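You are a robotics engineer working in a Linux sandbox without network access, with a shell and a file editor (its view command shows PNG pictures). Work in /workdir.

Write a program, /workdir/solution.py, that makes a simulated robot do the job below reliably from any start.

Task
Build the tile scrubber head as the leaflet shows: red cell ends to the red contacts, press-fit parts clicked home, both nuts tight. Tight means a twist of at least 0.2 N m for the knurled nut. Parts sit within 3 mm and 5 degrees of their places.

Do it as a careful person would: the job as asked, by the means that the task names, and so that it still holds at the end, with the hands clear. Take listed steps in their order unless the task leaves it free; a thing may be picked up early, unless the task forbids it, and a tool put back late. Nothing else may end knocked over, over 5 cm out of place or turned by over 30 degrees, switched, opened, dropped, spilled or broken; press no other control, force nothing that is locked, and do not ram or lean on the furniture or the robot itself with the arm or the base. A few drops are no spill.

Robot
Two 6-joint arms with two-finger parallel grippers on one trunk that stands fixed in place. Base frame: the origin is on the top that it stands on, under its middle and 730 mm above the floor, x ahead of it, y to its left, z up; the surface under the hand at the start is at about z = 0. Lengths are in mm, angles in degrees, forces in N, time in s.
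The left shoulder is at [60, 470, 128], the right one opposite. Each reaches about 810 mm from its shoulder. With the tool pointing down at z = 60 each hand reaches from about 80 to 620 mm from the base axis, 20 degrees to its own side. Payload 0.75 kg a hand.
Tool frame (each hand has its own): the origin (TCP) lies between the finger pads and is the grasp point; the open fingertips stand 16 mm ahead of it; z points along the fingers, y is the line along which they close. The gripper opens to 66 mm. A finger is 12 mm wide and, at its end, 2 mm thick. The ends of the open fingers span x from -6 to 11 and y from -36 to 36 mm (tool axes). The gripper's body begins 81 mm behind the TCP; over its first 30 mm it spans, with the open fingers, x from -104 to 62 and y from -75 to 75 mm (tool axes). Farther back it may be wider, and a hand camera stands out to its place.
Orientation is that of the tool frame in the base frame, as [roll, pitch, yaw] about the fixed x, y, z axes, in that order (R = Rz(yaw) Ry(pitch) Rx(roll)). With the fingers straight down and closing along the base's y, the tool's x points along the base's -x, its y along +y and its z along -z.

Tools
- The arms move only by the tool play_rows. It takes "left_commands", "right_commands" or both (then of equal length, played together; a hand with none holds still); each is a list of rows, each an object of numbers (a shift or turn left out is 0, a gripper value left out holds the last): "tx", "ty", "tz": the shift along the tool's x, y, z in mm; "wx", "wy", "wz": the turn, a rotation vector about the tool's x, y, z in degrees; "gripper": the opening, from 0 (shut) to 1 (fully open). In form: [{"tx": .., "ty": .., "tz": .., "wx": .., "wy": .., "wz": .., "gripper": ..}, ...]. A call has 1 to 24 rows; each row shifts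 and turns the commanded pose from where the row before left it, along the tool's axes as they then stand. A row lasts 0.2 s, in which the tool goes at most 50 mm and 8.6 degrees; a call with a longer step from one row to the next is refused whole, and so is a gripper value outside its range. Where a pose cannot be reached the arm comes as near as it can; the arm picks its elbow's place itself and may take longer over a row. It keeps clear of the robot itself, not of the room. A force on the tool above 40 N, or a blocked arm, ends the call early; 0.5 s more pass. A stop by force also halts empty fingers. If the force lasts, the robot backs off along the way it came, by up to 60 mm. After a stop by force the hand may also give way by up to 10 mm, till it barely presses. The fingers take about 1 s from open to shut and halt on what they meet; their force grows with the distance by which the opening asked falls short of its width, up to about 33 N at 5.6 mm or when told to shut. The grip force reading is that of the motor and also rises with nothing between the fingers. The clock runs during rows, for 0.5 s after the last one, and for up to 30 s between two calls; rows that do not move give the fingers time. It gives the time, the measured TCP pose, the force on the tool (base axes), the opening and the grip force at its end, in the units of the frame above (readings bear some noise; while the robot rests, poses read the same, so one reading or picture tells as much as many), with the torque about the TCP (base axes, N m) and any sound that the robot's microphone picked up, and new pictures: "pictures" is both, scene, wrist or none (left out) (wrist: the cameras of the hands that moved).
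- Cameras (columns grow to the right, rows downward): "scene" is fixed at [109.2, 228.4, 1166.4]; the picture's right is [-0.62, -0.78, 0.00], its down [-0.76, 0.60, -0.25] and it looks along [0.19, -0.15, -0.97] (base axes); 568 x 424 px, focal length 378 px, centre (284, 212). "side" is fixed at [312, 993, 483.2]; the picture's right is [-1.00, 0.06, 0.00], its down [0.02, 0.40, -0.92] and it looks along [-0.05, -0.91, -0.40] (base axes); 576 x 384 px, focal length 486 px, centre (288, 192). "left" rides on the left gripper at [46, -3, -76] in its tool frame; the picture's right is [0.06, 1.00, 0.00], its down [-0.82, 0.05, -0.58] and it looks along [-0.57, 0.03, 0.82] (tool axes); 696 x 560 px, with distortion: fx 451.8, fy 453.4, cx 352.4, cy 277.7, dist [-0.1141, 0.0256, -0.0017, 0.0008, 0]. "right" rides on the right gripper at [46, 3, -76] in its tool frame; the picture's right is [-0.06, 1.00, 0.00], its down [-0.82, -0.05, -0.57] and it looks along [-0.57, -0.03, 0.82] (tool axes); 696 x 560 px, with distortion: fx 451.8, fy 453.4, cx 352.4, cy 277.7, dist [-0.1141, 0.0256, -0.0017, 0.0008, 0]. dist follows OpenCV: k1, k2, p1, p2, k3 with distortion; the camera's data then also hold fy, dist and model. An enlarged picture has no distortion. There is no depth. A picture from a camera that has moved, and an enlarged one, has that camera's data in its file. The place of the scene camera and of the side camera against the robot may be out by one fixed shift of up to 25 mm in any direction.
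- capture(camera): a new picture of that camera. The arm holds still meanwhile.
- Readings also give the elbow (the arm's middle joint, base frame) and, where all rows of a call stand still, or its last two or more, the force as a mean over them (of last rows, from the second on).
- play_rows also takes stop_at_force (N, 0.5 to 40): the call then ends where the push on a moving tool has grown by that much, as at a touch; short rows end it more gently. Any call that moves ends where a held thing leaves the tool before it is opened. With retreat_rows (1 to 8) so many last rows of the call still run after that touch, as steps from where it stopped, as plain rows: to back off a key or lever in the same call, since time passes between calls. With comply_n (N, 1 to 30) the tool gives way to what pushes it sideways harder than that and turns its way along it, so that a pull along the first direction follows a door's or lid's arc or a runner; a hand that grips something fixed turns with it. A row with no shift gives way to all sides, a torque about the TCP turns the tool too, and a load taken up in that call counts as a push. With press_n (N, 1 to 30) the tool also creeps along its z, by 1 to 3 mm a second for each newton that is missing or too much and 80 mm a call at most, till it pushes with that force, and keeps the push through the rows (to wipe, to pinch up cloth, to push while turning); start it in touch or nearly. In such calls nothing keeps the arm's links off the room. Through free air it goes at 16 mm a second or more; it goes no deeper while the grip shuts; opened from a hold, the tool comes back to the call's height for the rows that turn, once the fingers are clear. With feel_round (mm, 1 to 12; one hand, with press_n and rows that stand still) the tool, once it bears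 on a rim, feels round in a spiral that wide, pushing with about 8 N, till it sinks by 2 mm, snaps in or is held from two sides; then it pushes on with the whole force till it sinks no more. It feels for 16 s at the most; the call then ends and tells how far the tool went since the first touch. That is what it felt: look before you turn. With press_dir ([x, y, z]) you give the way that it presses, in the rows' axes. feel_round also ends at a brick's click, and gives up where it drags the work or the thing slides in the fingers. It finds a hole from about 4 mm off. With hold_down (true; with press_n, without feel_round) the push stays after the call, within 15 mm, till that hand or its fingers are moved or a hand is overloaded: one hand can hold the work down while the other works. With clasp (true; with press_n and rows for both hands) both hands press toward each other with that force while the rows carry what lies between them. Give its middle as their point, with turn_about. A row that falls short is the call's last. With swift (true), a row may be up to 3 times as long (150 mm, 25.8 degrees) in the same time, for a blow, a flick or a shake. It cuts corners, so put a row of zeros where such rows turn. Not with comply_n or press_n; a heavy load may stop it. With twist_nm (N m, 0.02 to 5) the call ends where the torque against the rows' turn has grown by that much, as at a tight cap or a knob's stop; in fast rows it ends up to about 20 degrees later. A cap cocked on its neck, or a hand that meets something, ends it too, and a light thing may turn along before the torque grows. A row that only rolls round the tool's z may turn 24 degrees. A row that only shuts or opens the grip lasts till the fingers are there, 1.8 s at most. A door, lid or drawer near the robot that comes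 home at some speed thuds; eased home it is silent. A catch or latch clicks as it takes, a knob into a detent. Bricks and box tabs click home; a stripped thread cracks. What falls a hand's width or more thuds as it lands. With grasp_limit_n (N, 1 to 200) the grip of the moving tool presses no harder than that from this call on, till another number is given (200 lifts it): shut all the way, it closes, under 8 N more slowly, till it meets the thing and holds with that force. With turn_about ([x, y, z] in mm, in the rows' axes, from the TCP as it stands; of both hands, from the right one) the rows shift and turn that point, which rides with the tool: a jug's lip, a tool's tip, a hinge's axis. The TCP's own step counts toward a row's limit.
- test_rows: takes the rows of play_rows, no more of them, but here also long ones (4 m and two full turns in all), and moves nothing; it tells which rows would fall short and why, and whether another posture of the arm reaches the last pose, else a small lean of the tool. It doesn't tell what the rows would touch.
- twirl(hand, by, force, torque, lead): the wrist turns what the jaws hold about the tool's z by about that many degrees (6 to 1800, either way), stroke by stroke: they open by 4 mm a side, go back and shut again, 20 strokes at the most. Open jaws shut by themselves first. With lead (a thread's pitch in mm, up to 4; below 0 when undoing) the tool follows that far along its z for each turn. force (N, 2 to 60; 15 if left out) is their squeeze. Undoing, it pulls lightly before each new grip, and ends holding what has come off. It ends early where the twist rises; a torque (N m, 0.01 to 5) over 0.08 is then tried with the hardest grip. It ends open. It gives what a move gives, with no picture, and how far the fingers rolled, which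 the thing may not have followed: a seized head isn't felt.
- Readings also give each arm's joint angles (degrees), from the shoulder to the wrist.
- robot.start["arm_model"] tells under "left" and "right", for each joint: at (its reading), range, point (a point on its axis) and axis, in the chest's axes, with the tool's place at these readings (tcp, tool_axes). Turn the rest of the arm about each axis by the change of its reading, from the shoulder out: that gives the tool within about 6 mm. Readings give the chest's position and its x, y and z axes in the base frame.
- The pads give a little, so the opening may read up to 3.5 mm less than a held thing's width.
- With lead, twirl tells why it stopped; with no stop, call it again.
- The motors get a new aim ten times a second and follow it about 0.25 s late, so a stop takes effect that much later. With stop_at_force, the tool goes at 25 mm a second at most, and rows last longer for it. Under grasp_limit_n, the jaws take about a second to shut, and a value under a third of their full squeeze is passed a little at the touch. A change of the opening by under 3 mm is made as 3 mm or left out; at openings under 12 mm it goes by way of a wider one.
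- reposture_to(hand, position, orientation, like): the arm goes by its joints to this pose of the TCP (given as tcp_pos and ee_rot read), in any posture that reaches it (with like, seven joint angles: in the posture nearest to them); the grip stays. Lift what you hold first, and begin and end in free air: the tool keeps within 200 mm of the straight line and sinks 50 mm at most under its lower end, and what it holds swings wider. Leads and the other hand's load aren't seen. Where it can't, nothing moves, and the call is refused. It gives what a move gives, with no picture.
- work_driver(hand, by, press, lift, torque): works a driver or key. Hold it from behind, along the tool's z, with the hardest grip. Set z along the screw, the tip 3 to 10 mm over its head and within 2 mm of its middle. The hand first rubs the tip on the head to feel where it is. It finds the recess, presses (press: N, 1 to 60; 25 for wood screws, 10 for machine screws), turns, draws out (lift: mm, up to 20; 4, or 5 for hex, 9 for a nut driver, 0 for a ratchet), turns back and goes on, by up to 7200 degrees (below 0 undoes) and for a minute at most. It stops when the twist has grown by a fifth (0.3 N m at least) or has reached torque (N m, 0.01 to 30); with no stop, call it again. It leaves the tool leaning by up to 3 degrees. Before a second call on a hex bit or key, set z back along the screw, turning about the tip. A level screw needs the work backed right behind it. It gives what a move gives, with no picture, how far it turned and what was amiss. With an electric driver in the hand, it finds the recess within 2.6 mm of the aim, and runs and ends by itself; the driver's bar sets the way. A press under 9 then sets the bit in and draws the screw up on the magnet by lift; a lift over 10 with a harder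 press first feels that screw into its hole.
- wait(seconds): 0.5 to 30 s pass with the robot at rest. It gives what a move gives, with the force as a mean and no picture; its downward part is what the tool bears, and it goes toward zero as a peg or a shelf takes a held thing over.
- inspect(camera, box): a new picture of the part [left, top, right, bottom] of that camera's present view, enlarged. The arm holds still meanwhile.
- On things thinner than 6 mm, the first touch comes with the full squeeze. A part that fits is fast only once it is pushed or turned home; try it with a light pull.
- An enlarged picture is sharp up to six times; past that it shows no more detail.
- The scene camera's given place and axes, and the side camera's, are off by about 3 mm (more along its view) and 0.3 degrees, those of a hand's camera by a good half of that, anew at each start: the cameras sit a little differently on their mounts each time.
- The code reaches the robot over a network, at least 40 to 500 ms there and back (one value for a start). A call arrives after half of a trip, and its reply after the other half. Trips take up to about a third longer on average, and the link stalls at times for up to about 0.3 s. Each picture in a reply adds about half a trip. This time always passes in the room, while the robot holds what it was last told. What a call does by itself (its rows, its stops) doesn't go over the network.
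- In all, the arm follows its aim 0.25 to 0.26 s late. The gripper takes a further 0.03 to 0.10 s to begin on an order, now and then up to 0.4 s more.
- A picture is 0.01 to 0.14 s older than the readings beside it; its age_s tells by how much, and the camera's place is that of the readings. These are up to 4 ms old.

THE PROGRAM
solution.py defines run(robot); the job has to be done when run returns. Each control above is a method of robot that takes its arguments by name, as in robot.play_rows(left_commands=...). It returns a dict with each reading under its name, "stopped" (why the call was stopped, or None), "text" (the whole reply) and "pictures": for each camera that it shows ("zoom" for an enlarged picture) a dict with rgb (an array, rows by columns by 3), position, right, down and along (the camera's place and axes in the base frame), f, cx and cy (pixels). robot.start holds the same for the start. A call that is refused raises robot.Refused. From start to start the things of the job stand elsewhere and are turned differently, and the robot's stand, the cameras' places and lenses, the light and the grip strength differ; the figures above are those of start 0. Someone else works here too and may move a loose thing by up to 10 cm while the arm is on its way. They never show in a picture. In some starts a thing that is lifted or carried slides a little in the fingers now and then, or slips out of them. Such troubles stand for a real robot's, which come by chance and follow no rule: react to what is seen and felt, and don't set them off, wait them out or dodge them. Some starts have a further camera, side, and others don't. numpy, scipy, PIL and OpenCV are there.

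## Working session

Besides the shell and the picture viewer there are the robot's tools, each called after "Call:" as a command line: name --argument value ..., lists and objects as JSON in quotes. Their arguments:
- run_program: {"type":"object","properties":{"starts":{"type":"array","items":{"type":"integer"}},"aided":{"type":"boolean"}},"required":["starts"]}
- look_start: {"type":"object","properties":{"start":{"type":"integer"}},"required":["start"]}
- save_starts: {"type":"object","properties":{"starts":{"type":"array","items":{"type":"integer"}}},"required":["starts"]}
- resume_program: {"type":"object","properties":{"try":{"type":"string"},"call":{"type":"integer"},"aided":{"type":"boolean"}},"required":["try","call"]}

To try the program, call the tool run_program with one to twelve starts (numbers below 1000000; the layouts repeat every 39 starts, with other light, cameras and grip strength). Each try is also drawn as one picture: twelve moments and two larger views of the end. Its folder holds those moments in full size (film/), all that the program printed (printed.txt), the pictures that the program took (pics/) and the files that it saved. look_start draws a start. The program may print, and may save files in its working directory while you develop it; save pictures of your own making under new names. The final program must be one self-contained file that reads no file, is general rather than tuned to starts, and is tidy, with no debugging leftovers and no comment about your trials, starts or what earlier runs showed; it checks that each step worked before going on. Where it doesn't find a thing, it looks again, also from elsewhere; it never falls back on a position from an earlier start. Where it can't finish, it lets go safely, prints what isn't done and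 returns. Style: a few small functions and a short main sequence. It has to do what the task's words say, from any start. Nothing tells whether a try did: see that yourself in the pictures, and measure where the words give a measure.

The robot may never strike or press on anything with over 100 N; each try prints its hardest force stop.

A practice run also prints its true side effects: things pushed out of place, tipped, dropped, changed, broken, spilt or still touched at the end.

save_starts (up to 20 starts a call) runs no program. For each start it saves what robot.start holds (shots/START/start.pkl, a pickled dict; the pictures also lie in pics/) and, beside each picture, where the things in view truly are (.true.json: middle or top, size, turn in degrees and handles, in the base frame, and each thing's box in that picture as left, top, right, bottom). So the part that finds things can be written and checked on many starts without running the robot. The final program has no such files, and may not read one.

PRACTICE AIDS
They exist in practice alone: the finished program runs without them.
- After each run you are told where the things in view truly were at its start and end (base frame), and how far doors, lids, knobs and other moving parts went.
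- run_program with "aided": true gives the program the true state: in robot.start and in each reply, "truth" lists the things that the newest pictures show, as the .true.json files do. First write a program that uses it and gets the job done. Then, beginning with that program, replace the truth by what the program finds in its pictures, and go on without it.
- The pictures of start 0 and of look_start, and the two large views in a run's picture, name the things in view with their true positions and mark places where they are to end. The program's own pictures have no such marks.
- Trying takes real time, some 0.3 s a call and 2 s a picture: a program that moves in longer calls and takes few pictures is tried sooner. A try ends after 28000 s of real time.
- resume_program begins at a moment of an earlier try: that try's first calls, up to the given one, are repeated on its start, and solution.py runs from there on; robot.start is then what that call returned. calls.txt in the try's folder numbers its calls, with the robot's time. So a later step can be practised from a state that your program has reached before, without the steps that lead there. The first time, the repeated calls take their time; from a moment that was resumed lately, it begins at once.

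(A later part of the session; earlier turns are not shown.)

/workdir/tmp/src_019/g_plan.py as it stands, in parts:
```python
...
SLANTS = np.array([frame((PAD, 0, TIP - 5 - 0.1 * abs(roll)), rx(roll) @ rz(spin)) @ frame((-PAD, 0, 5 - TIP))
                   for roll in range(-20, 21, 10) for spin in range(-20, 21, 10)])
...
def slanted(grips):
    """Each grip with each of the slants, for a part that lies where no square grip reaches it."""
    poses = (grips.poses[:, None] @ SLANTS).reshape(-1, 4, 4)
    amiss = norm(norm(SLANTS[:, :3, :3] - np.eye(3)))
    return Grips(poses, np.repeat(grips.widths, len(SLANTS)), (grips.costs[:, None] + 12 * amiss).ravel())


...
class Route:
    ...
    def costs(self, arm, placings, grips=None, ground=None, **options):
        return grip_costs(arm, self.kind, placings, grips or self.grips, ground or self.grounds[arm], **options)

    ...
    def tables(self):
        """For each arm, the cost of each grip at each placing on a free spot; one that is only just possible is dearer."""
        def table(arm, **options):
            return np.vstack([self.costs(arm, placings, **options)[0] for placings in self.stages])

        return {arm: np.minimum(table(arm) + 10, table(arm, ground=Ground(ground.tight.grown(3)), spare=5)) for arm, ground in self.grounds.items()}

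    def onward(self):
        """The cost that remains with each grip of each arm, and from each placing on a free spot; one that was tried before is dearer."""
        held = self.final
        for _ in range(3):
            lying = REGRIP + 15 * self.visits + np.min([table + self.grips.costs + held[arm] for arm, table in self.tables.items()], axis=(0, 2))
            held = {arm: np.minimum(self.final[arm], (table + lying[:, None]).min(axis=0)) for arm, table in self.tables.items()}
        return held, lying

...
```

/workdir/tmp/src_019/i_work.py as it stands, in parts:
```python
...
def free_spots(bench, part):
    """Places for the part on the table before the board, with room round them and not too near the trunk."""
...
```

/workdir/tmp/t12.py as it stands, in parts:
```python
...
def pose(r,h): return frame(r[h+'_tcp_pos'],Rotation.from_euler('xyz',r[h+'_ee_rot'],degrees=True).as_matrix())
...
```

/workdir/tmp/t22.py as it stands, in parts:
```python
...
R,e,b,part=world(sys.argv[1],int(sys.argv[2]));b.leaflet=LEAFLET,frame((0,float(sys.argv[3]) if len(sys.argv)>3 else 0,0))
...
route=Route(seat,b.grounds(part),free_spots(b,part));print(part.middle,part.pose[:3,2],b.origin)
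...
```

```bash
cd /workdir; cat >> tmp/t22.py <<'E'
held,lying=route.onward();a=b.arms[0];print('spots',free_spots(b,part),'lying',np.isfinite(lying).sum(),len(lying),[np.isfinite(h).sum() for h in held.values()])
for sl in (0,1):
  (c,),(sp,)=route.costs(a,part.pose[None],slack=sl);i=np.flatnonzero(np.isfinite(c));print('square slack',sl,i,c[i],held[a][i],[np.isfinite(route.tables[a][:,k]).sum() for k in i])
(c,),(sp,)=route.costs(a,part.pose[None],slanted(route.grips),slack=1);i=np.unique(np.flatnonzero(np.isfinite(c))//len(SLANTS));print(i,held[a][i])
print([ (np.isfinite(lying[k:k+len(s)]).sum(),len(s)) for k,s in zip(np.cumsum([0]+[len(s) for s in route.stages]),route.stages)])
E
python3 tmp/t22.py 019:37 26 | tail -12 | sed 's/np.int64//g' | cut -c1-260
```

```text
square right 340 own 300 post 24 above 20 fing 0 body 0 all 0
    clear: 42 [(array([ 53.,  67.,  20., -22., 101., 108.]), (20), 22), (array([ 51.,  66.,  20., -15.,  99., 107.]), (20), 15), (array([ 51.,  67.,  20., -15.,  99., 107.]), (20), 15)]
slanted left 7316 own 5736 post 1223 above 1139 fing 218 body 242 all 97
    clear: 386 [(array([ 37.,  46.,  61.,  24.,  51., -59.]), (20), 31), (array([ 37.,  46.,  61.,  24.,  51., -49.]), (20), 31), (array([ 32.,  47.,  63.,  43.,  52., -68.]), (20), 42)]
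    body: [(array([ 37.,  51.,  48.,  18.,  64., -41.]), 21, (20), 24), (array([ 38.,  53.,  45.,  17.,  65., -41.]), 21, (20), 24), (array([ 38.,  54.,  42.,  17.,  67., -40.]), 20, (20), 24)]
slanted right 7316 own 5736 post 415 above 394 fing 0 body 0 all 0
    clear: 386 [(array([ 55.,  70.,  20., -32., 114., 120.]), (20), 38), (array([ 56.,  70.,  20., -32., 114., 120.]), (20), 38), (array([ 54.,  70.,  20., -29., 122., 121.]), (20), 42)]
spots [[-212. -240.  -17.]] lying 36 36 [(112), (587)]
square slack 0 [486 494 496] [2.26 2.   2.4 ] [inf inf inf] [(0), (0), (0)]
square slack 1 [486 494 496 497] [2.26 2.   2.4  3.09] [inf inf inf inf] [(0), (0), (0), (0)]
[372 374 376 378 379 380 381 382 383 474 476 478 480 482 484 486 487 488 489 490 491 492 494 496 497 620 622 624 626 716 720 722] [inf inf inf inf inf inf inf inf inf inf inf inf inf inf inf inf inf inf inf inf inf inf inf inf inf inf inf inf inf inf inf inf]
[((6), 6), ((12), 12), ((12), 12), ((6), 6)]
```

```bash
cd /workdir; sed -n '/PART 1 /,/PART 2 /p' runs/019_start39/trace.txt | grep -vE "register|stroke from|STOPPED|SETBACK in dip|flipped|fingers [1-9]" | cut -c1-165 | awk '{k=$3; if(k=="dip" && $4=="1.0"){n++; last=$0; next} if(n){print "      ("n" pushes) "last; n=0} print}' | head -130
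```

```text
  52  136.1 PART 1 control module cpu 35
  54  149.2   sight control module True T m1.78 s0.85 tilt 0 [141.   -2.7  13. ] moved [0.  1.1 0. ] turned 0 arm [-0.2  0.  -0.3  0.   0.1 -0. ]
  54  149.2  grip right w34 tooltilt 30 q [  46.   53.   45.   -4.   55. -142.]
  55  152.9   sight control module True  m1.49 s0.72 tilt 0 [141.2  -2.2  13. ] moved [0.1 0.5 0. ] turned 0 arm [-0.7  0.2 -0.7  0.1  0.3 -0.1]
  58  156.4   fingers 0 -> 35.3 tip [142.5  -0.2  20.7]
  59  158.8   let go None w35.0
  59  158.8   hold s0.63 e26 slid [ 0.8  0.5  1.2 -1.7  2.9  5.1] at [139.3   4.3  15. ] ax [ -0.5 -17.6] F [-1.1 -1.6 -7.5] w35.0
  59  158.8  place SEAT tooltilt 20 q [  55.   37.   65.  -21.   67. -128.]
  60  162.0   hold s0.71 e37 slid [-0.  -0.1  1.  -0.5  0.1  0.4] at [ 43.3 -55.9  45.7] ax [-0.7 -0.1] F [-4.2 -6.9  0.8] w35.0
  60  162.0   off [-0.9 -1.   9.2]
  61  164.5   hold s0.70 e38 slid [ 0.1  0.1 -0.4  0.  -0.  -0.1] at [ 44.4 -54.8  41.9] ax [-0.4 -0.3] F [-4.3 -5.7  2.4] w35.0
  61  164.5   off [0.3 0.2 5.5]
  61  164.5  lined up h 5.5
  62  167.4   dip 13.5 push 2 went [-0.2 -0.3 -4.8] F [-3.3 -6.7  8.2]
  62  167.4   hold s0.68 e34 slid [-0.1  0.   0.2 -0.1 -0.  -0.1] at [ 44.2 -55.1  36.6] ax [-0.2  0.1] F [-3.3 -6.7  8.2] w35.0
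  62  167.4   off [ 0.2 -0.1  0.2]
  63  169.4   hold s0.66 e32 slid [ 0.1  0.1 -0.2  0.1  0.1 -0.2] at [ 44.9 -55.1  31.1] ax [-0.  -0.2] F [ 5.7 11.3 18.1] w34.7
  63  169.4   off [ 0.8 -0.1  3.9]
      (4 pushes)   69  176.5   dip 1.0 push 39 went [ 0.1 -1.1  0.6] F [14.9 14.6 27. ]
  70  177.3   hold s0.66 e31 slid [ 0.1 -0.1 -0.1 -0.1  0.  -0.3] at [ 44.1 -55.2  31.1] ax [-0.5  0. ] F [14.  16.1 27.4] w34.7
  70  177.3   off [ 0.  -0.2  3.9]
  71  178.7 SETBACK in let_go stopped in row 2 (right hand): the force on the tool passed its limit at 40 N (the reading
  72  182.2   let go 43 w42.8
  88  189.0 survey origin [399.2   0.4  17. ] missing [] inside ['control module'] scene moved [-0.3 -0.5 -0.   0.   0.  -0. ]
  88  189.0 PART 1 control module cpu 60
  90  211.5 overlook [ 44.  -55.   36.5] 190 right
  90  211.5   SEEN s0.36 e18 [ 0.5 -1.1  2.2 -1.8 -1.1 -0. ]
  90  211.5  TAMP
  94  219.4   dip 8.8 push 2 went [ 0.1 -0.3 -2.6] F [ -9.5 -11.3   6.3]
      (8 pushes)  112  242.7   dip 1.0 push 24 went [-0.9 -0.6  0.3] F [ 3.4  4.  14.7]
 114  246.2   let go None w0.0
 114  246.2 SETBACK in tamp the part does not click home
 115  249.6   let go 8 w8.1
 132  259.3 survey origin [399.2   0.4  17. ] missing [] inside ['control module'] scene moved [-0.4 -0.3 -0.   0.   0.  -0. ]
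 132  259.3 PART 1 control module cpu 79
 134  283.3 overlook [ 44.  -55.   36.5] 190 right
 134  283.3   SEEN s0.36 e19 [ 0.2 -1.   2.3 -2.1 -0.3  0.1]
 134  283.3  TAMP
 137  289.5   dip 9.0 push 2 went [ 0.3 -0.2 -3.2] F [ 6.8  8.8 13.9]
      (10 pushes)  155  312.2   dip 1.0 push 24 went [-0.3 -0.7  0.1] F [17.6 19.3 21.6]
 157  315.6   let go None w0.0
 157  315.6 SETBACK in tamp the part does not click home
 158  319.2   let go 8 w8.1
 175  328.9 survey origin [399.2   0.4  17. ] missing [] inside ['control module'] scene moved [-0.1 -0.1 -0.   0.   0.   0. ]
 175  328.9 PART 1 control module cpu 97
 176  350.1   sight control module True T m1.33 s0.64 tilt 6 [ 43.2 -54.1  37.6] moved [-1.   1.4 -4.9] turned 4 arm [-0.8 -0.1 -0.8  0.1  0.  -0.2]
 176  350.1  grip right w34 tooltilt 11 q [  53.   52.   39.  -15.   92. -129.]
 177  355.0   sight control module True  m1.34 s0.69 tilt 14 [ 43.5 -56.   42.7] moved [ 0.3 -1.9  5. ] turned 8 arm [0.4 0.3 0.5 0.1 0.  0. ]
 186  370.8   fingers 0 -> 26.0 tip [ 37.3 -55.9  41.8]
 186  370.8 SETBACK in pick the fingers missed the part
 187  374.1   let go 34 w33.6
 203  381.4 survey origin [399.2   0.4  17. ] missing [] inside ['control module'] scene moved [ 0.1 -0.1 -0.   0.   0.   0.1]
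 203  381.4 PART 1 control module cpu 118
 205  405.8 overlook [ 44.  -55.   36.5] 190 right
 205  405.8   UNSEEN s0.25 e5 [ 0.6 -0.6  3.6 -3.7  0.3 -0.5]
 207  413.0   sight control module True T m0.86 s0.51 tilt 91 [ 38.7 -58.2  47.8] moved [-4.8 -2.3  5.1] turned 77 arm [-1.2 -0.5 -0.9 -0.3  0.1 -0.3]
 207  413.0  grip right w26 tooltilt 25 q [ 56.  35.  71. -27.  62.  57.]
 208  435.0   sight control module True  m0.86 s0.53 tilt 88 [ 34.9 -59.1  50.5] moved [-3.8 -0.9  2.8] turned -3 arm [ 0.3  0.7  0.5 -0.1 -0.2  0.4]
 212  440.8   fingers 0 -> 24.9 tip [ 34.7 -58.9  45.3]
 213  443.1   let go None w24.9
 213  443.1   hold s0.49 e34 slid [-0.9 -0.3  2.8 -2.7 -2.3  0.2] at [ 37.5 -73.6  67.1] ax [-6.5 56.8] F [-2.1 -3.4 -8.3] w24.9
 213  443.1  place STAGE tilt 90 tooltilt 47 q [ 77.  39.  84. -18. 105. -14.]
 215  449.7   hold s0.53 e34 slid [-0.9 -0.1  0.9  1.5  1.3 -1.5] at [-199.7 -165.4   10.9] ax [-57.3  -2. ] F [-0.7 -1.3  4. ] w24.9
 217  454.3   let go 39 w38.9
 219  461.1   sight control module True T m1.69 s0.82 tilt 90 [-210.  -166.1   -0.2] moved [ 2.  -1.1 -0.1] turned 0 arm [-0.1  0.2  0.6  0.  -0.   0. ]
 219  461.1  grip right w22 tooltilt 60 q [102.  22. 130. -73.  70. 148.]
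 220  464.1   sight control module True  m1.77 s0.80 tilt 90 [-210.3 -166.5   -0.2] moved [-0.3 -0.3 -0. ] turned 0 arm [-0.4 -0.   0.  -0.   0.2  0. ]
 223  467.9   fingers 0 -> 20.7 tip [-215.7 -165.3   -3.5]
 224  470.0   let go None w20.7
 224  470.0   hold s0.88 e38 slid [ 2.2 -0.2  3.4  0.2  7.6 -0.1] at [-196.  -165.4   18.5] ax [-56.8  -0.9] F [ 1.2 -3.1 -8.2] w20.7
 224  470.0  place SEAT tooltilt 22 q [ 43.  36.  68.  14.  64. 124.]
 226  476.4   hold s0.81 e34 slid [ 0.4 -0.   0.1 -0.   1.   0. ] at [ 46.3 -54.8  44.4] ax [-1.  -1.5] F [-11.4 -11.6  -2.2] w20.7
 226  476.4   off [ 2.1 -0.2  8. ]
 227  478.8   hold s0.81 e34 slid [ 0.1  0.  -0.  -0.   0.3 -0. ] at [ 44.9 -54.3  40.5] ax [-1.2 -0.8] F [-3.  -3.7  0.7] w20.7
 227  478.8   off [0.7 0.5 4.1]
 227  478.8  lined up h 4.1
 228  481.6   dip 12.1 push 2 went [-0.8 -1.2 -8.8] F [-12.4 -10.8   3.7]
 228  481.6   hold s0.80 e33 slid [-0.4  0.  -0.8  0.1  0.3  0.1] at [ 44.  -56.6  32. ] ax [-0.4 -0.5] F [-12.4 -10.8   3.7] w20.7
 228  481.6   off [-0.1 -1.7 -4.5]
      (4 pushes)  232  486.0   dip 1.0 push 27 went [-0.2 -0.1 -0.1] F [16.8 16.  27.8]
 235  488.8   hold s0.80 e33 slid [ 0.2  0.  -0.1 -0.   0.2 -0. ] at [ 43.9 -56.2  32.1] ax [-0.5 -1. ] F [3.8 3.7 0.7] w20.7
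 235  488.8   off [-0.2 -1.4  4.9]
 236  492.1   let go 28 w27.7
 236  492.1   SEEN s0.57 e36 [-1.2 -0.4 -0.3 -2.6  0.7 -0.3]
 236  492.1  TAMP
 244  515.1   dip 8.9 push 2 went [-0.1 -0.3 -0.5] F [10.1 11.5 17.4]
      (8 pushes)  262  537.4   dip 1.0 push 24 went [-1.  -0.6  0.3] F [16.  18.5 19.7]
 264  540.7   let go None w0.0
 264  540.7 SETBACK in tamp the part does not click home
 265  544.3   let go 8 w8.1
 282  554.5 survey origin [399.2   0.4  17. ] missing [] inside ['control module'] scene moved [-0.3 -0.1 -0.   0.   0.   0. ]
 282  554.5 PART 1 control module cpu 160
 284  578.8 overlook [ 44.  -55.   36.5] 190 right
 284  578.8   SEEN s0.39 e25 [ 0.1  0.5  3.2 -3.7 -0.4 -0.4]
 284  578.8  TAMP
 287  585.1   dip 10.6 push 2 went [-0.2 -0.5 -6.5] F [-14.8 -19.    4.1]
      (12 pushes)  305  607.0   dip 1.0 push 24 went [ 0.1 -0.8  0.3] F [ 9.6 11.2 18.1]
 307  610.3   let go None w0.0
 307  610.3 SETBACK in tamp the part does not click home
 308  613.7   let go 8 w8.1
 325  623.8 survey origin [399.2   0.4  17. ] missing [] inside ['control module'] scene moved [-0.1 -0.1 -0.   0.   0.  -0. ]
 325  623.8 PART 1 control module cpu 176
 326  642.9   sight control module True T m1.29 s0.68 tilt 5 [ 44.  -52.5  45.8] moved [0.  1.2 2.4] turned 1 arm [-0.9 -0.2 -0.1  0.1 -0.1 -0.1]
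 326  642.9  grip right w34 tooltilt 10 q [  53.   50.   40.  -15.   91. -128.]
 327  647.4   sight control module True  m1.29 s0.70 tilt 11 [ 43.8 -53.4  43.5] moved [-0.2 -1.  -2.3] turned 6 arm [0.7 0.3 0.3 0.2 0.  0. ]
 330  650.9   fingers 0 -> 33.3 tip [ 47.7 -51.5  48.5]
 331  653.5   let go None w33.3
 331  653.5   housing moved True
 332  656.6   dip 13.9 push 0 went [  1.9  -0.6 -11.6] F [-0.8 -1.4  6.3]
 333  659.2   let go 40 w40.0
 333  659.2 SETBACK in lift the part is stuck
 334  662.6   let go 48 w48.2
 350  670.0 survey origin [399.2   0.4  17. ] missing [] inside ['control module'] scene moved [ 0.3  0.1 -0.   0.   0.  -0.2]
 350  670.0 PART 1 control module cpu 197
 352  694.7 overlook [ 44.  -55.   36.5] 190 right
 352  694.7   SEEN s0.38 e31 [-0.9  0.8  6.6 -1.9  0.9  2.2]
 352  694.7  TAMP
 355  700.9   dip 8.2 push 2 went [ 0.1 -1.3 -5.1] F [-0.2 -0.1  7.7]
      (9 pushes)  373  723.8   dip 1.0 push 24 went [-0.3 -0.5  0.3] F [ 2.   2.1 13.5]
 375  727.3   let go None w0.0
 375  727.3 SETBACK in tamp the part does not click home
 376  730.7   let go 8 w8.1
 393  740.8 survey origin [399.2   0.4  17. ] missing [] inside ['control module'] scene moved [-0.1 -0.1 -0.   0.   0.   0. ]
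 393  740.8 PART 1 control module cpu 215
 395  764.2 overlook [ 44.  -55.   36.5] 190 right
 395  764.2   SEEN s0.69 e83 [  0.7  -0.3   2.7 -11.2  -0.6   0.2]
 396  769.9   sight control module True T m1.57 s0.78 tilt 10 [ 44.1 -53.   44.6] moved [-0.4 -0.3  1.9] turned -1 arm [-1.6 -0.5 -0.1 -0.   0.2 -0.2]
 396  769.9  grip right w34 tooltilt 19 q [  56.   50.   42.  -24.   90. -127.]
 397  775.4   sight control module True  m1.62 s0.78 tilt 14 [ 44.  -53.9  44.3] moved [-0.1 -0.8 -0.3] turned 4 arm [ 0.6  0.2  1.   0.1 -0.   0.2]
 400  779.3   fingers 0 -> 33.0 tip [ 43.4 -53.2  46.7]
```

```bash
cd /workdir; sed -n '/PART 0 /,/PART 1 /p' runs/019_start41/trace.txt | grep -vE "register|flipped|STOPPED" | cut -c1-175 | head -60
```

```text
  25   81.1 PART 0 fuse cpu 25
  28   97.9   sight fuse True T m1.65 s0.70 tilt 90 [-71.7 160.3   7. ] moved [2.  3.9 0.1] turned -0 arm [ 0.1  0.  -0.4  0.  -0.1  0. ]
  28   97.9  grip left w20 tooltilt 52 q [ 72.  33.  97. -48.  83. 136.]
  29  102.5 SETBACK in pick stopped in row 13 (left hand): the force on the tool passed its limit at 46 N (the reading
  30  106.4   let go 49 w49.8
  47  120.1 survey origin [391.6   8.   17. ] missing [] inside [] scene moved [ 0.7 -0.8 -0.   0.  -0.  -0. ]
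  47  120.1 PART 0 fuse cpu 50
  49  160.9   sight fuse True T m1.68 s0.71 tilt 90 [-71.5 160.2   7. ] moved [2.9 3.1 0.1] turned -0 arm [-0.   0.2 -0.4  0.1 -0.   0. ]
  49  160.9  grip left w20 tooltilt 52 q [ 72.  33.  97. -48.  83. 136.]
  51  167.1 SETBACK in pick stopped in row 12 (left hand): the force on the tool passed its limit at 41 N (the reading
  52  171.0   let go 49 w49.0
  69  184.8 survey origin [391.6   8.   17. ] missing [] inside [] scene moved [ 0.   0.1 -0.   0.  -0.   0. ]
  69  184.8 PART 0 fuse cpu 76
  71  226.0   sight fuse True T m1.72 s0.71 tilt 90 [-72.  160.1   7. ] moved [2.4 3.  0.1] turned -0 arm [ 0.1  0.1 -0.3  0.1 -0.1  0. ]
  71  226.0  grip left w20 tooltilt 52 q [ 72.  33.  97. -48.  83. 136.]
  73  232.5   sight fuse True  m1.70 s0.71 tilt 90 [-71.4 160.2   7. ] moved [0.6 0.2 0. ] turned 0 arm [-0.   0.  -0.5  0.   0.   0. ]
  74  234.6   fingers 30 -> 30.4 tip [-81.  152.3  41.5]
  75  236.7   stroke from [-3.6 -2.4 24.6] to [-3.5 -3.6 29.4] [-2.7 -2.8  1.6]
  76  238.9   stroke from [-3.5 -3.6 29.4] to [-3.5 -5.3 31.4] [-2.9 -2.6  1.7]
  77  241.3   stroke from [-3.5 -5.3 31.4] to [-2.9 -5.  30.8] [-3.  -2.5  2.4]
  79  246.5   stroke from [-1.2 -5.6 31.6] to [-2.5 -3.3 28.9] [-2.9 -2.7  1.6]
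  80  248.6   stroke from [-2.5 -3.3 28.9] to [-2.6 -4.5 30.7] [-3.2 -2.7  1.7]
  81  250.9   stroke from [-2.6 -4.5 30.7] to [-3.1 -5.9 30.9] [-3.2 -2.7  1.9]
  82  252.5   fingers 0 -> 0.0 tip [-79.9 149.1  35.7]
  82  252.5 SETBACK in pick the fingers missed the part
  83  256.2   let go 8 w8.0
 100  269.9 survey origin [391.6   8.   17. ] missing [] inside [] scene moved [ 0.1 -0.1 -0.   0.  -0.  -0. ]
 100  269.9 PART 0 fuse cpu 100
 102  309.7   sight fuse True T m1.64 s0.69 tilt 90 [-71.4 160.1   7. ] moved [3.1 3.  0.1] turned -0 arm [-0.   0.1 -0.3  0.1 -0.1 -0. ]
 102  309.7  grip left w20 tooltilt 52 q [ 72.  33.  97. -48.  83. 136.]
 103  314.4 SETBACK in pick stopped in row 14 (left hand): the force on the tool passed its limit at 40 N (the reading
 104  318.5   let go 49 w49.4
 121  332.2 survey origin [391.6   8.   17. ] missing [] inside [] scene moved [-0.1  0.1 -0.   0.  -0.  -0. ]
 121  332.2 PART 0 fuse cpu 122
 123  370.7   sight fuse True T m1.75 s0.74 tilt 90 [-71.6 160.    7. ] moved [2.9 3.  0.1] turned -0 arm [-0.   0.  -0.2  0.  -0.1 -0. ]
 123  370.7  grip left w20 tooltilt 52 q [ 72.  33.  97. -47.  83. 136.]
 124  375.0 SETBACK in pick stopped in row 12 (left hand): the force on the tool passed its limit at 48 N (the reading
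 125  379.0   let go 49 w49.4
 142  392.6 survey origin [391.6   8.   17. ] missing [] inside [] scene moved [ 0.1 -0.2 -0.   0.  -0.   0.1]
 142  392.6 PART 0 fuse cpu 145
 144  432.1   sight fuse True T m1.70 s0.71 tilt 90 [-71.8 159.9   7. ] moved [2.7 2.6 0.1] turned -0 arm [ 0.   0.1 -0.2  0.1 -0.1 -0. ]
 144  432.1  grip left w20 tooltilt 52 q [ 72.  33.  97. -47.  83. 136.]
 145  437.1   sight fuse True  m1.68 s0.70 tilt 90 [-71.6 159.7   7. ] moved [ 0.1 -0.1  0. ] turned 0 arm [-0.   0.1 -0.4  0.1 -0.   0. ]
 146  438.6   fingers 30 -> 30.0 tip [-79.6 151.1  16.2]
 147  440.9   stroke from [-1.8 -3.2 -0.7] to [-2.2 -1.2 -1.7] [-0.1  0.4  0.5]
 149  444.3   stroke from [-2.  -2.4  2. ] to [-1.9 -1.3 -0.8] [-0.2  0.4  0.1]
 150  446.4   stroke from [-1.9 -1.3 -0.8] to [-1.8 -1.8 -0.7] [ 0.   0.2 -0.1]
 151  448.8   stroke from [-1.8 -1.8 -0.7] to [-1.6 -0.8 -0.1] [ 0.2  0.2 -0. ]
 152  450.1   fingers 0 -> 18.6 tip [-78.2 155.2   5.3]
 153  452.9   let go None w18.6
 153  452.9   hold s0.81 e28 slid [-1.6 -0.   1.   0.2 -1.5  0.1] at [-62.7 171.   28.8] ax [-43.  -37.9] F [ 0.5  2.3 -9.5] w18.6
 153  452.9  place SEAT tooltilt 39 q [ 57.  28.  89. -44.  51. -96.]
 155  462.6   hold s0.85 e33 slid [ 0.9  0.  -1.4  0.1  0.6 -0.1] at [43.2 76.9 47.6] ax [-1.1  1.1] F [-9.4 15.6 -0.6] w18.6
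 155  462.6   off [-1.1 -0.9 11.1]
 156  465.4   stroke from [-1.2 -0.6  6. ] to [ 1.6 -0.1 -1.8] [-0.4 -0.3 -0. ]
 156  465.4   hold s0.83 e31 slid [ 0.4  0.  -0.4 -0.   0.4  0.2] at [45.7 77.7 40.4] ax [-1.   0.7] F [-1.2 -0.1  4.3] w18.6
 156  465.4   off [ 1.5 -0.2  4. ]
 157  468.2   stroke from [ 1.3  0.2 -1.1] to [-0.7  0.3 -2.9] [-0.2  0.1 -0.4]
 157  468.2   hold s0.83 e31 slid [ 0.1  0.  -0.2  0.1 -0.  -0. ] at [43.7 77.5 39. ] ax [-0.3  0.7] F [-2.2  3.1  2.6] w18.6
 157  468.2   off [-0.3 -0.4  2.6]
```

```bash
cd /workdir; cat src/g_plan.py | head -300
```

```text
# ---------------------------------------------------------------- choosing grips

Grips = collections.namedtuple("Grips", "poses widths costs")  # poses of the tool in the part's frame
REGRIP = 7.0
SLANTS = np.array([frame((PAD, 0, TIP - 5 - 0.1 * abs(roll)), rx(roll) @ rz(spin)) @ frame((-PAD, 0, 5 - TIP))
                   for roll in range(-20, 21, 10) for spin in range(-20, 21, 10)])


class Ground:
    """The terrain that a hand has to clear, with a tight, a roomy and a wide margin."""

    def __init__(self, terrain):
        self.tight, self.roomy = terrain.grown(2), terrain.grown(6)

    def wide(self):
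        return self.roomy.grown(10)


@functools.cache
def grips_of(kind):
    """All ways to hold a part by its handles; the cost grows as the pads' hold gets shorter."""
    found = []
    for handle in kind.handles:
        length = handle.high - handle.low
        anchors = [*np.linspace(handle.low + 3.5, handle.high - 3, 2 + (length > 12)), *[handle.low - 1, handle.high + 1] * (length < 9)]
        fingers = FINGER_POINTS + np.outer(np.sign(FINGER_POINTS[:, 1]), (0, handle.width / 2 + 1.5, 0))
        for pitch, anchor, depth in itertools.product(np.arange(-180, 180, 7.5), anchors, (2.2, 6)):
            tool = frame(anchor * UP, ry(180 + pitch)) @ frame((-PAD, 0, depth - TIP))
            x, _, z = apply(inv(tool), np.outer(np.arange(handle.low + 0.25, handle.high, 0.5), UP)).T
            hold = 0.5 * np.sum((z < TIP) & (z > -TIP) & (np.abs(x - PAD) < 5 + 0.18 * (TIP - z)))
            tool = handle.pose @ tool
            if hold > 3.5 and kind.rough.depth_of(apply(tool, fingers)).max() < -0.6:
                shallow = depth < 3 and abs(math.sin(math.radians(pitch))) > 0.3
                beyond = not handle.low < anchor < handle.high
                found.append((tool, handle.width, handle.cost + 5 * max(0, 1 - hold / 12) ** 2 + shallow + 1.5 * beyond))
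    return Grips(*map(np.array, zip(*found)))


def slanted(grips):
    """Each grip with each of the slants, for a part that lies where no square grip reaches it."""
    poses = (grips.poses[:, None] @ SLANTS).reshape(-1, 4, 4)
    amiss = norm(norm(SLANTS[:, :3, :3] - np.eye(3)))
    return Grips(poses, np.repeat(grips.widths, len(SLANTS)), (grips.costs[:, None] + 12 * amiss).ravel())


def posture_costs(arm, tools, spare=0):
    """How awkward each tool pose is for the arm; infinite unless its joints have so many degrees to spare."""
    joints = arm.solve(tools)
    crowding = np.maximum(0, 1 - np.minimum(joints - LOWEST, HIGHEST - joints) / 15)
    skyward = np.maximum(0, tools[..., 2, :3] @ arm.mount[:3, 2] + 0.6)
    costs = 2 * (crowding ** 2).sum(axis=-1) + (joints[..., 3] / 50) ** 2 + 3 * skyward + (tools[..., 2, 1] / 0.3) ** 2
    return np.where((crowding < 1 - spare / 15).all(axis=-1), costs, np.inf)


def grip_costs(arm, kind, placings, grips, ground, seat=None, slack=0.0, spare=0):
    """For each placing (they differ in yaw and place only) and each grip: the least cost, and the spin that has it."""
    local = kind.spins[:, None] @ grips.poses
    first, widths = placings[0] @ local, np.broadcast_to(grips.widths, local.shape[:2])
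    usable = (first[..., 2, 2] < -0.46) & (np.abs(first[..., 2, 1]) < 0.36)
    own = Terrain([(kind.rough, placings[0])]).grown(2 * (slack < 2))
    usable[usable] = np.minimum(headroom(own, first[usable], FINGER_POINTS, widths[usable] + 12),
                                headroom(own, first[usable], BODY_POINTS)) > 0.7 - slack
    tools = placings[:, None] @ local[usable]
    tilts = np.degrees(np.arccos(np.minimum(-tools[..., 2, 2], 1)))
    above = frame(UP * (seat.depth + 22 - 5 * slack if seat else 30)) @ tools
    costs = (posture_costs(arm, tools, spare) + posture_costs(arm, above, spare)) / 2 + (tilts / 30) ** 2
    if seat:
        costs += (tilts / 30) ** 2 + (np.maximum(0, tilts - 25) / 8) ** 2 + (np.maximum(0, 50 - arm.solve(tools)[..., 2]) / 10) ** 2
        costs += 30 * (kind is NUT) * np.maximum(0, tools[..., 2, :3] @ arm.mount[:3, 2] + 0.8)  # a nut is best seen from straight above
    reached = np.isfinite(costs)
    tools, openings = tools[reached], np.broadcast_to(widths[usable] + (5 if seat else 10), costs.shape)[reached]
    height = np.minimum(headroom(ground.tight, tools, FINGER_POINTS, openings), headroom(ground.roomy, tools, BODY_POINTS))
    cramped = headroom(ground.roomy, tools, FINGER_POINTS, openings) < np.minimum(height - 1, 2)
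    hemmed_in = headroom(ground.wide, tools, BODY_POINTS[::3]) < -100
    costs[reached] += np.where(height > 0.7 - slack, 1.5 * cramped + 4 * hemmed_in + 0.8 * np.maximum(0, 2.5 - height), np.inf)
    table = np.full((len(placings), *usable.shape), np.inf)
    table[:, usable] = costs
    return table.min(axis=1), table.argmin(axis=1)


class Route:
    """The cheapest way for a part to its seat: straight there, or by setting it down and taking it anew."""

    def __init__(self, seat, grounds, spots):
        self.seat, self.kind, self.grounds = seat, seat.kind, grounds
        self.grips = grips_of(self.kind)
        self.final = {arm: self.costs(arm, seat.pose[None], seat=seat)[0][0] for arm in grounds}
        self.stages = [np.vstack([posed(self.kind, spot, self.kind.headings(rest, 30)) for spot in spots]) for rest in self.kind.rests]
        for placings in self.stages:
            placings[:, 2, 3] += TABLE - apply(placings[0], self.kind.corners)[:, 2].min()
        self.visits = np.zeros(sum(map(len, self.stages)))

    def costs(self, arm, placings, grips=None, ground=None, **options):
        return grip_costs(arm, self.kind, placings, grips or self.grips, ground or self.grounds[arm], **options)

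    def tables(self):
        """For each arm, the cost of each grip at each placing on a free spot; one that is only just possible is dearer."""
        def table(arm, **options):
            return np.vstack([self.costs(arm, placings, **options)[0] for placings in self.stages])

        return {arm: np.minimum(table(arm) + 10, table(arm, ground=Ground(ground.tight.grown(3)), spare=5)) for arm, ground in self.grounds.items()}

    def onward(self):
        """The cost that remains with each grip of each arm, and from each placing on a free spot; one that was tried before is dearer."""
        held = self.final
        for _ in range(3):
            lying = REGRIP + 15 * self.visits + np.min([table + self.grips.costs + held[arm] for arm, table in self.tables.items()], axis=(0, 2))
            held = {arm: np.minimum(self.final[arm], (table + lying[:, None]).min(axis=0)) for arm, table in self.tables.items()}
        return held, lying

    def pick(self, pose, favourite=None, loyalty=3.0):
        """Cost, arm, tool pose and width of the best grip on a part at this pose; of a favourite (arm, tool pose), the arm counts so much."""
        def best(grips, remaining, slack=0.0):
            options = []
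            for arm in self.grounds:
                (costs,), (spins,) = self.costs(arm, pose[None], grips, slack=slack)
                tools = pose @ self.kind.spins[spins] @ grips.poses
                total = costs + grips.costs + np.repeat(remaining[arm], len(costs) // len(remaining[arm]))
                if favourite:
                    total += loyalty * (arm is not favourite[0]) + np.minimum(norm(norm(tools[:, :3, :3] - favourite[1][:3, :3])), 1)
                options.append((total.min(), arm, tools[total.argmin()], grips.widths[total.argmin()]))
            return min(options, key=lambda option: option[0])

        choice = best(self.grips, self.final)
        if choice[0] > REGRIP + 5:
            choice = best(self.grips, self.onward()[0])
        return choice if np.isfinite(choice[0]) else best(slanted(self.grips), self.onward()[0], 1.0)

    def place(self, arm):
        """Where the part in this hand goes next, and whether that is its seat."""
        grip = Grips(inv(arm.hold)[None], np.array([arm.width + 1]), None)
        (cost,), (spin,) = self.costs(arm, self.seat.pose[None], grip, seat=self.seat, slack=4.0)
        if cost[0] > REGRIP + 4:
            costs, spins = (np.concatenate(column)[:, 0] for column in zip(*(self.costs(arm, p, grip, slack=2.5) for p in self.stages)))
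            costs = costs + self.onward()[1]
            if costs.min() < cost[0]:
                self.visits[costs.argmin()] += 1
                return np.vstack(self.stages)[costs.argmin()] @ self.kind.spins[spins[costs.argmin()]], False
        if not np.isfinite(cost[0]):
            raise Setback("there is no way to set the part down as it is held")
        return self.seat.pose @ self.kind.spins[spin[0]], True
```

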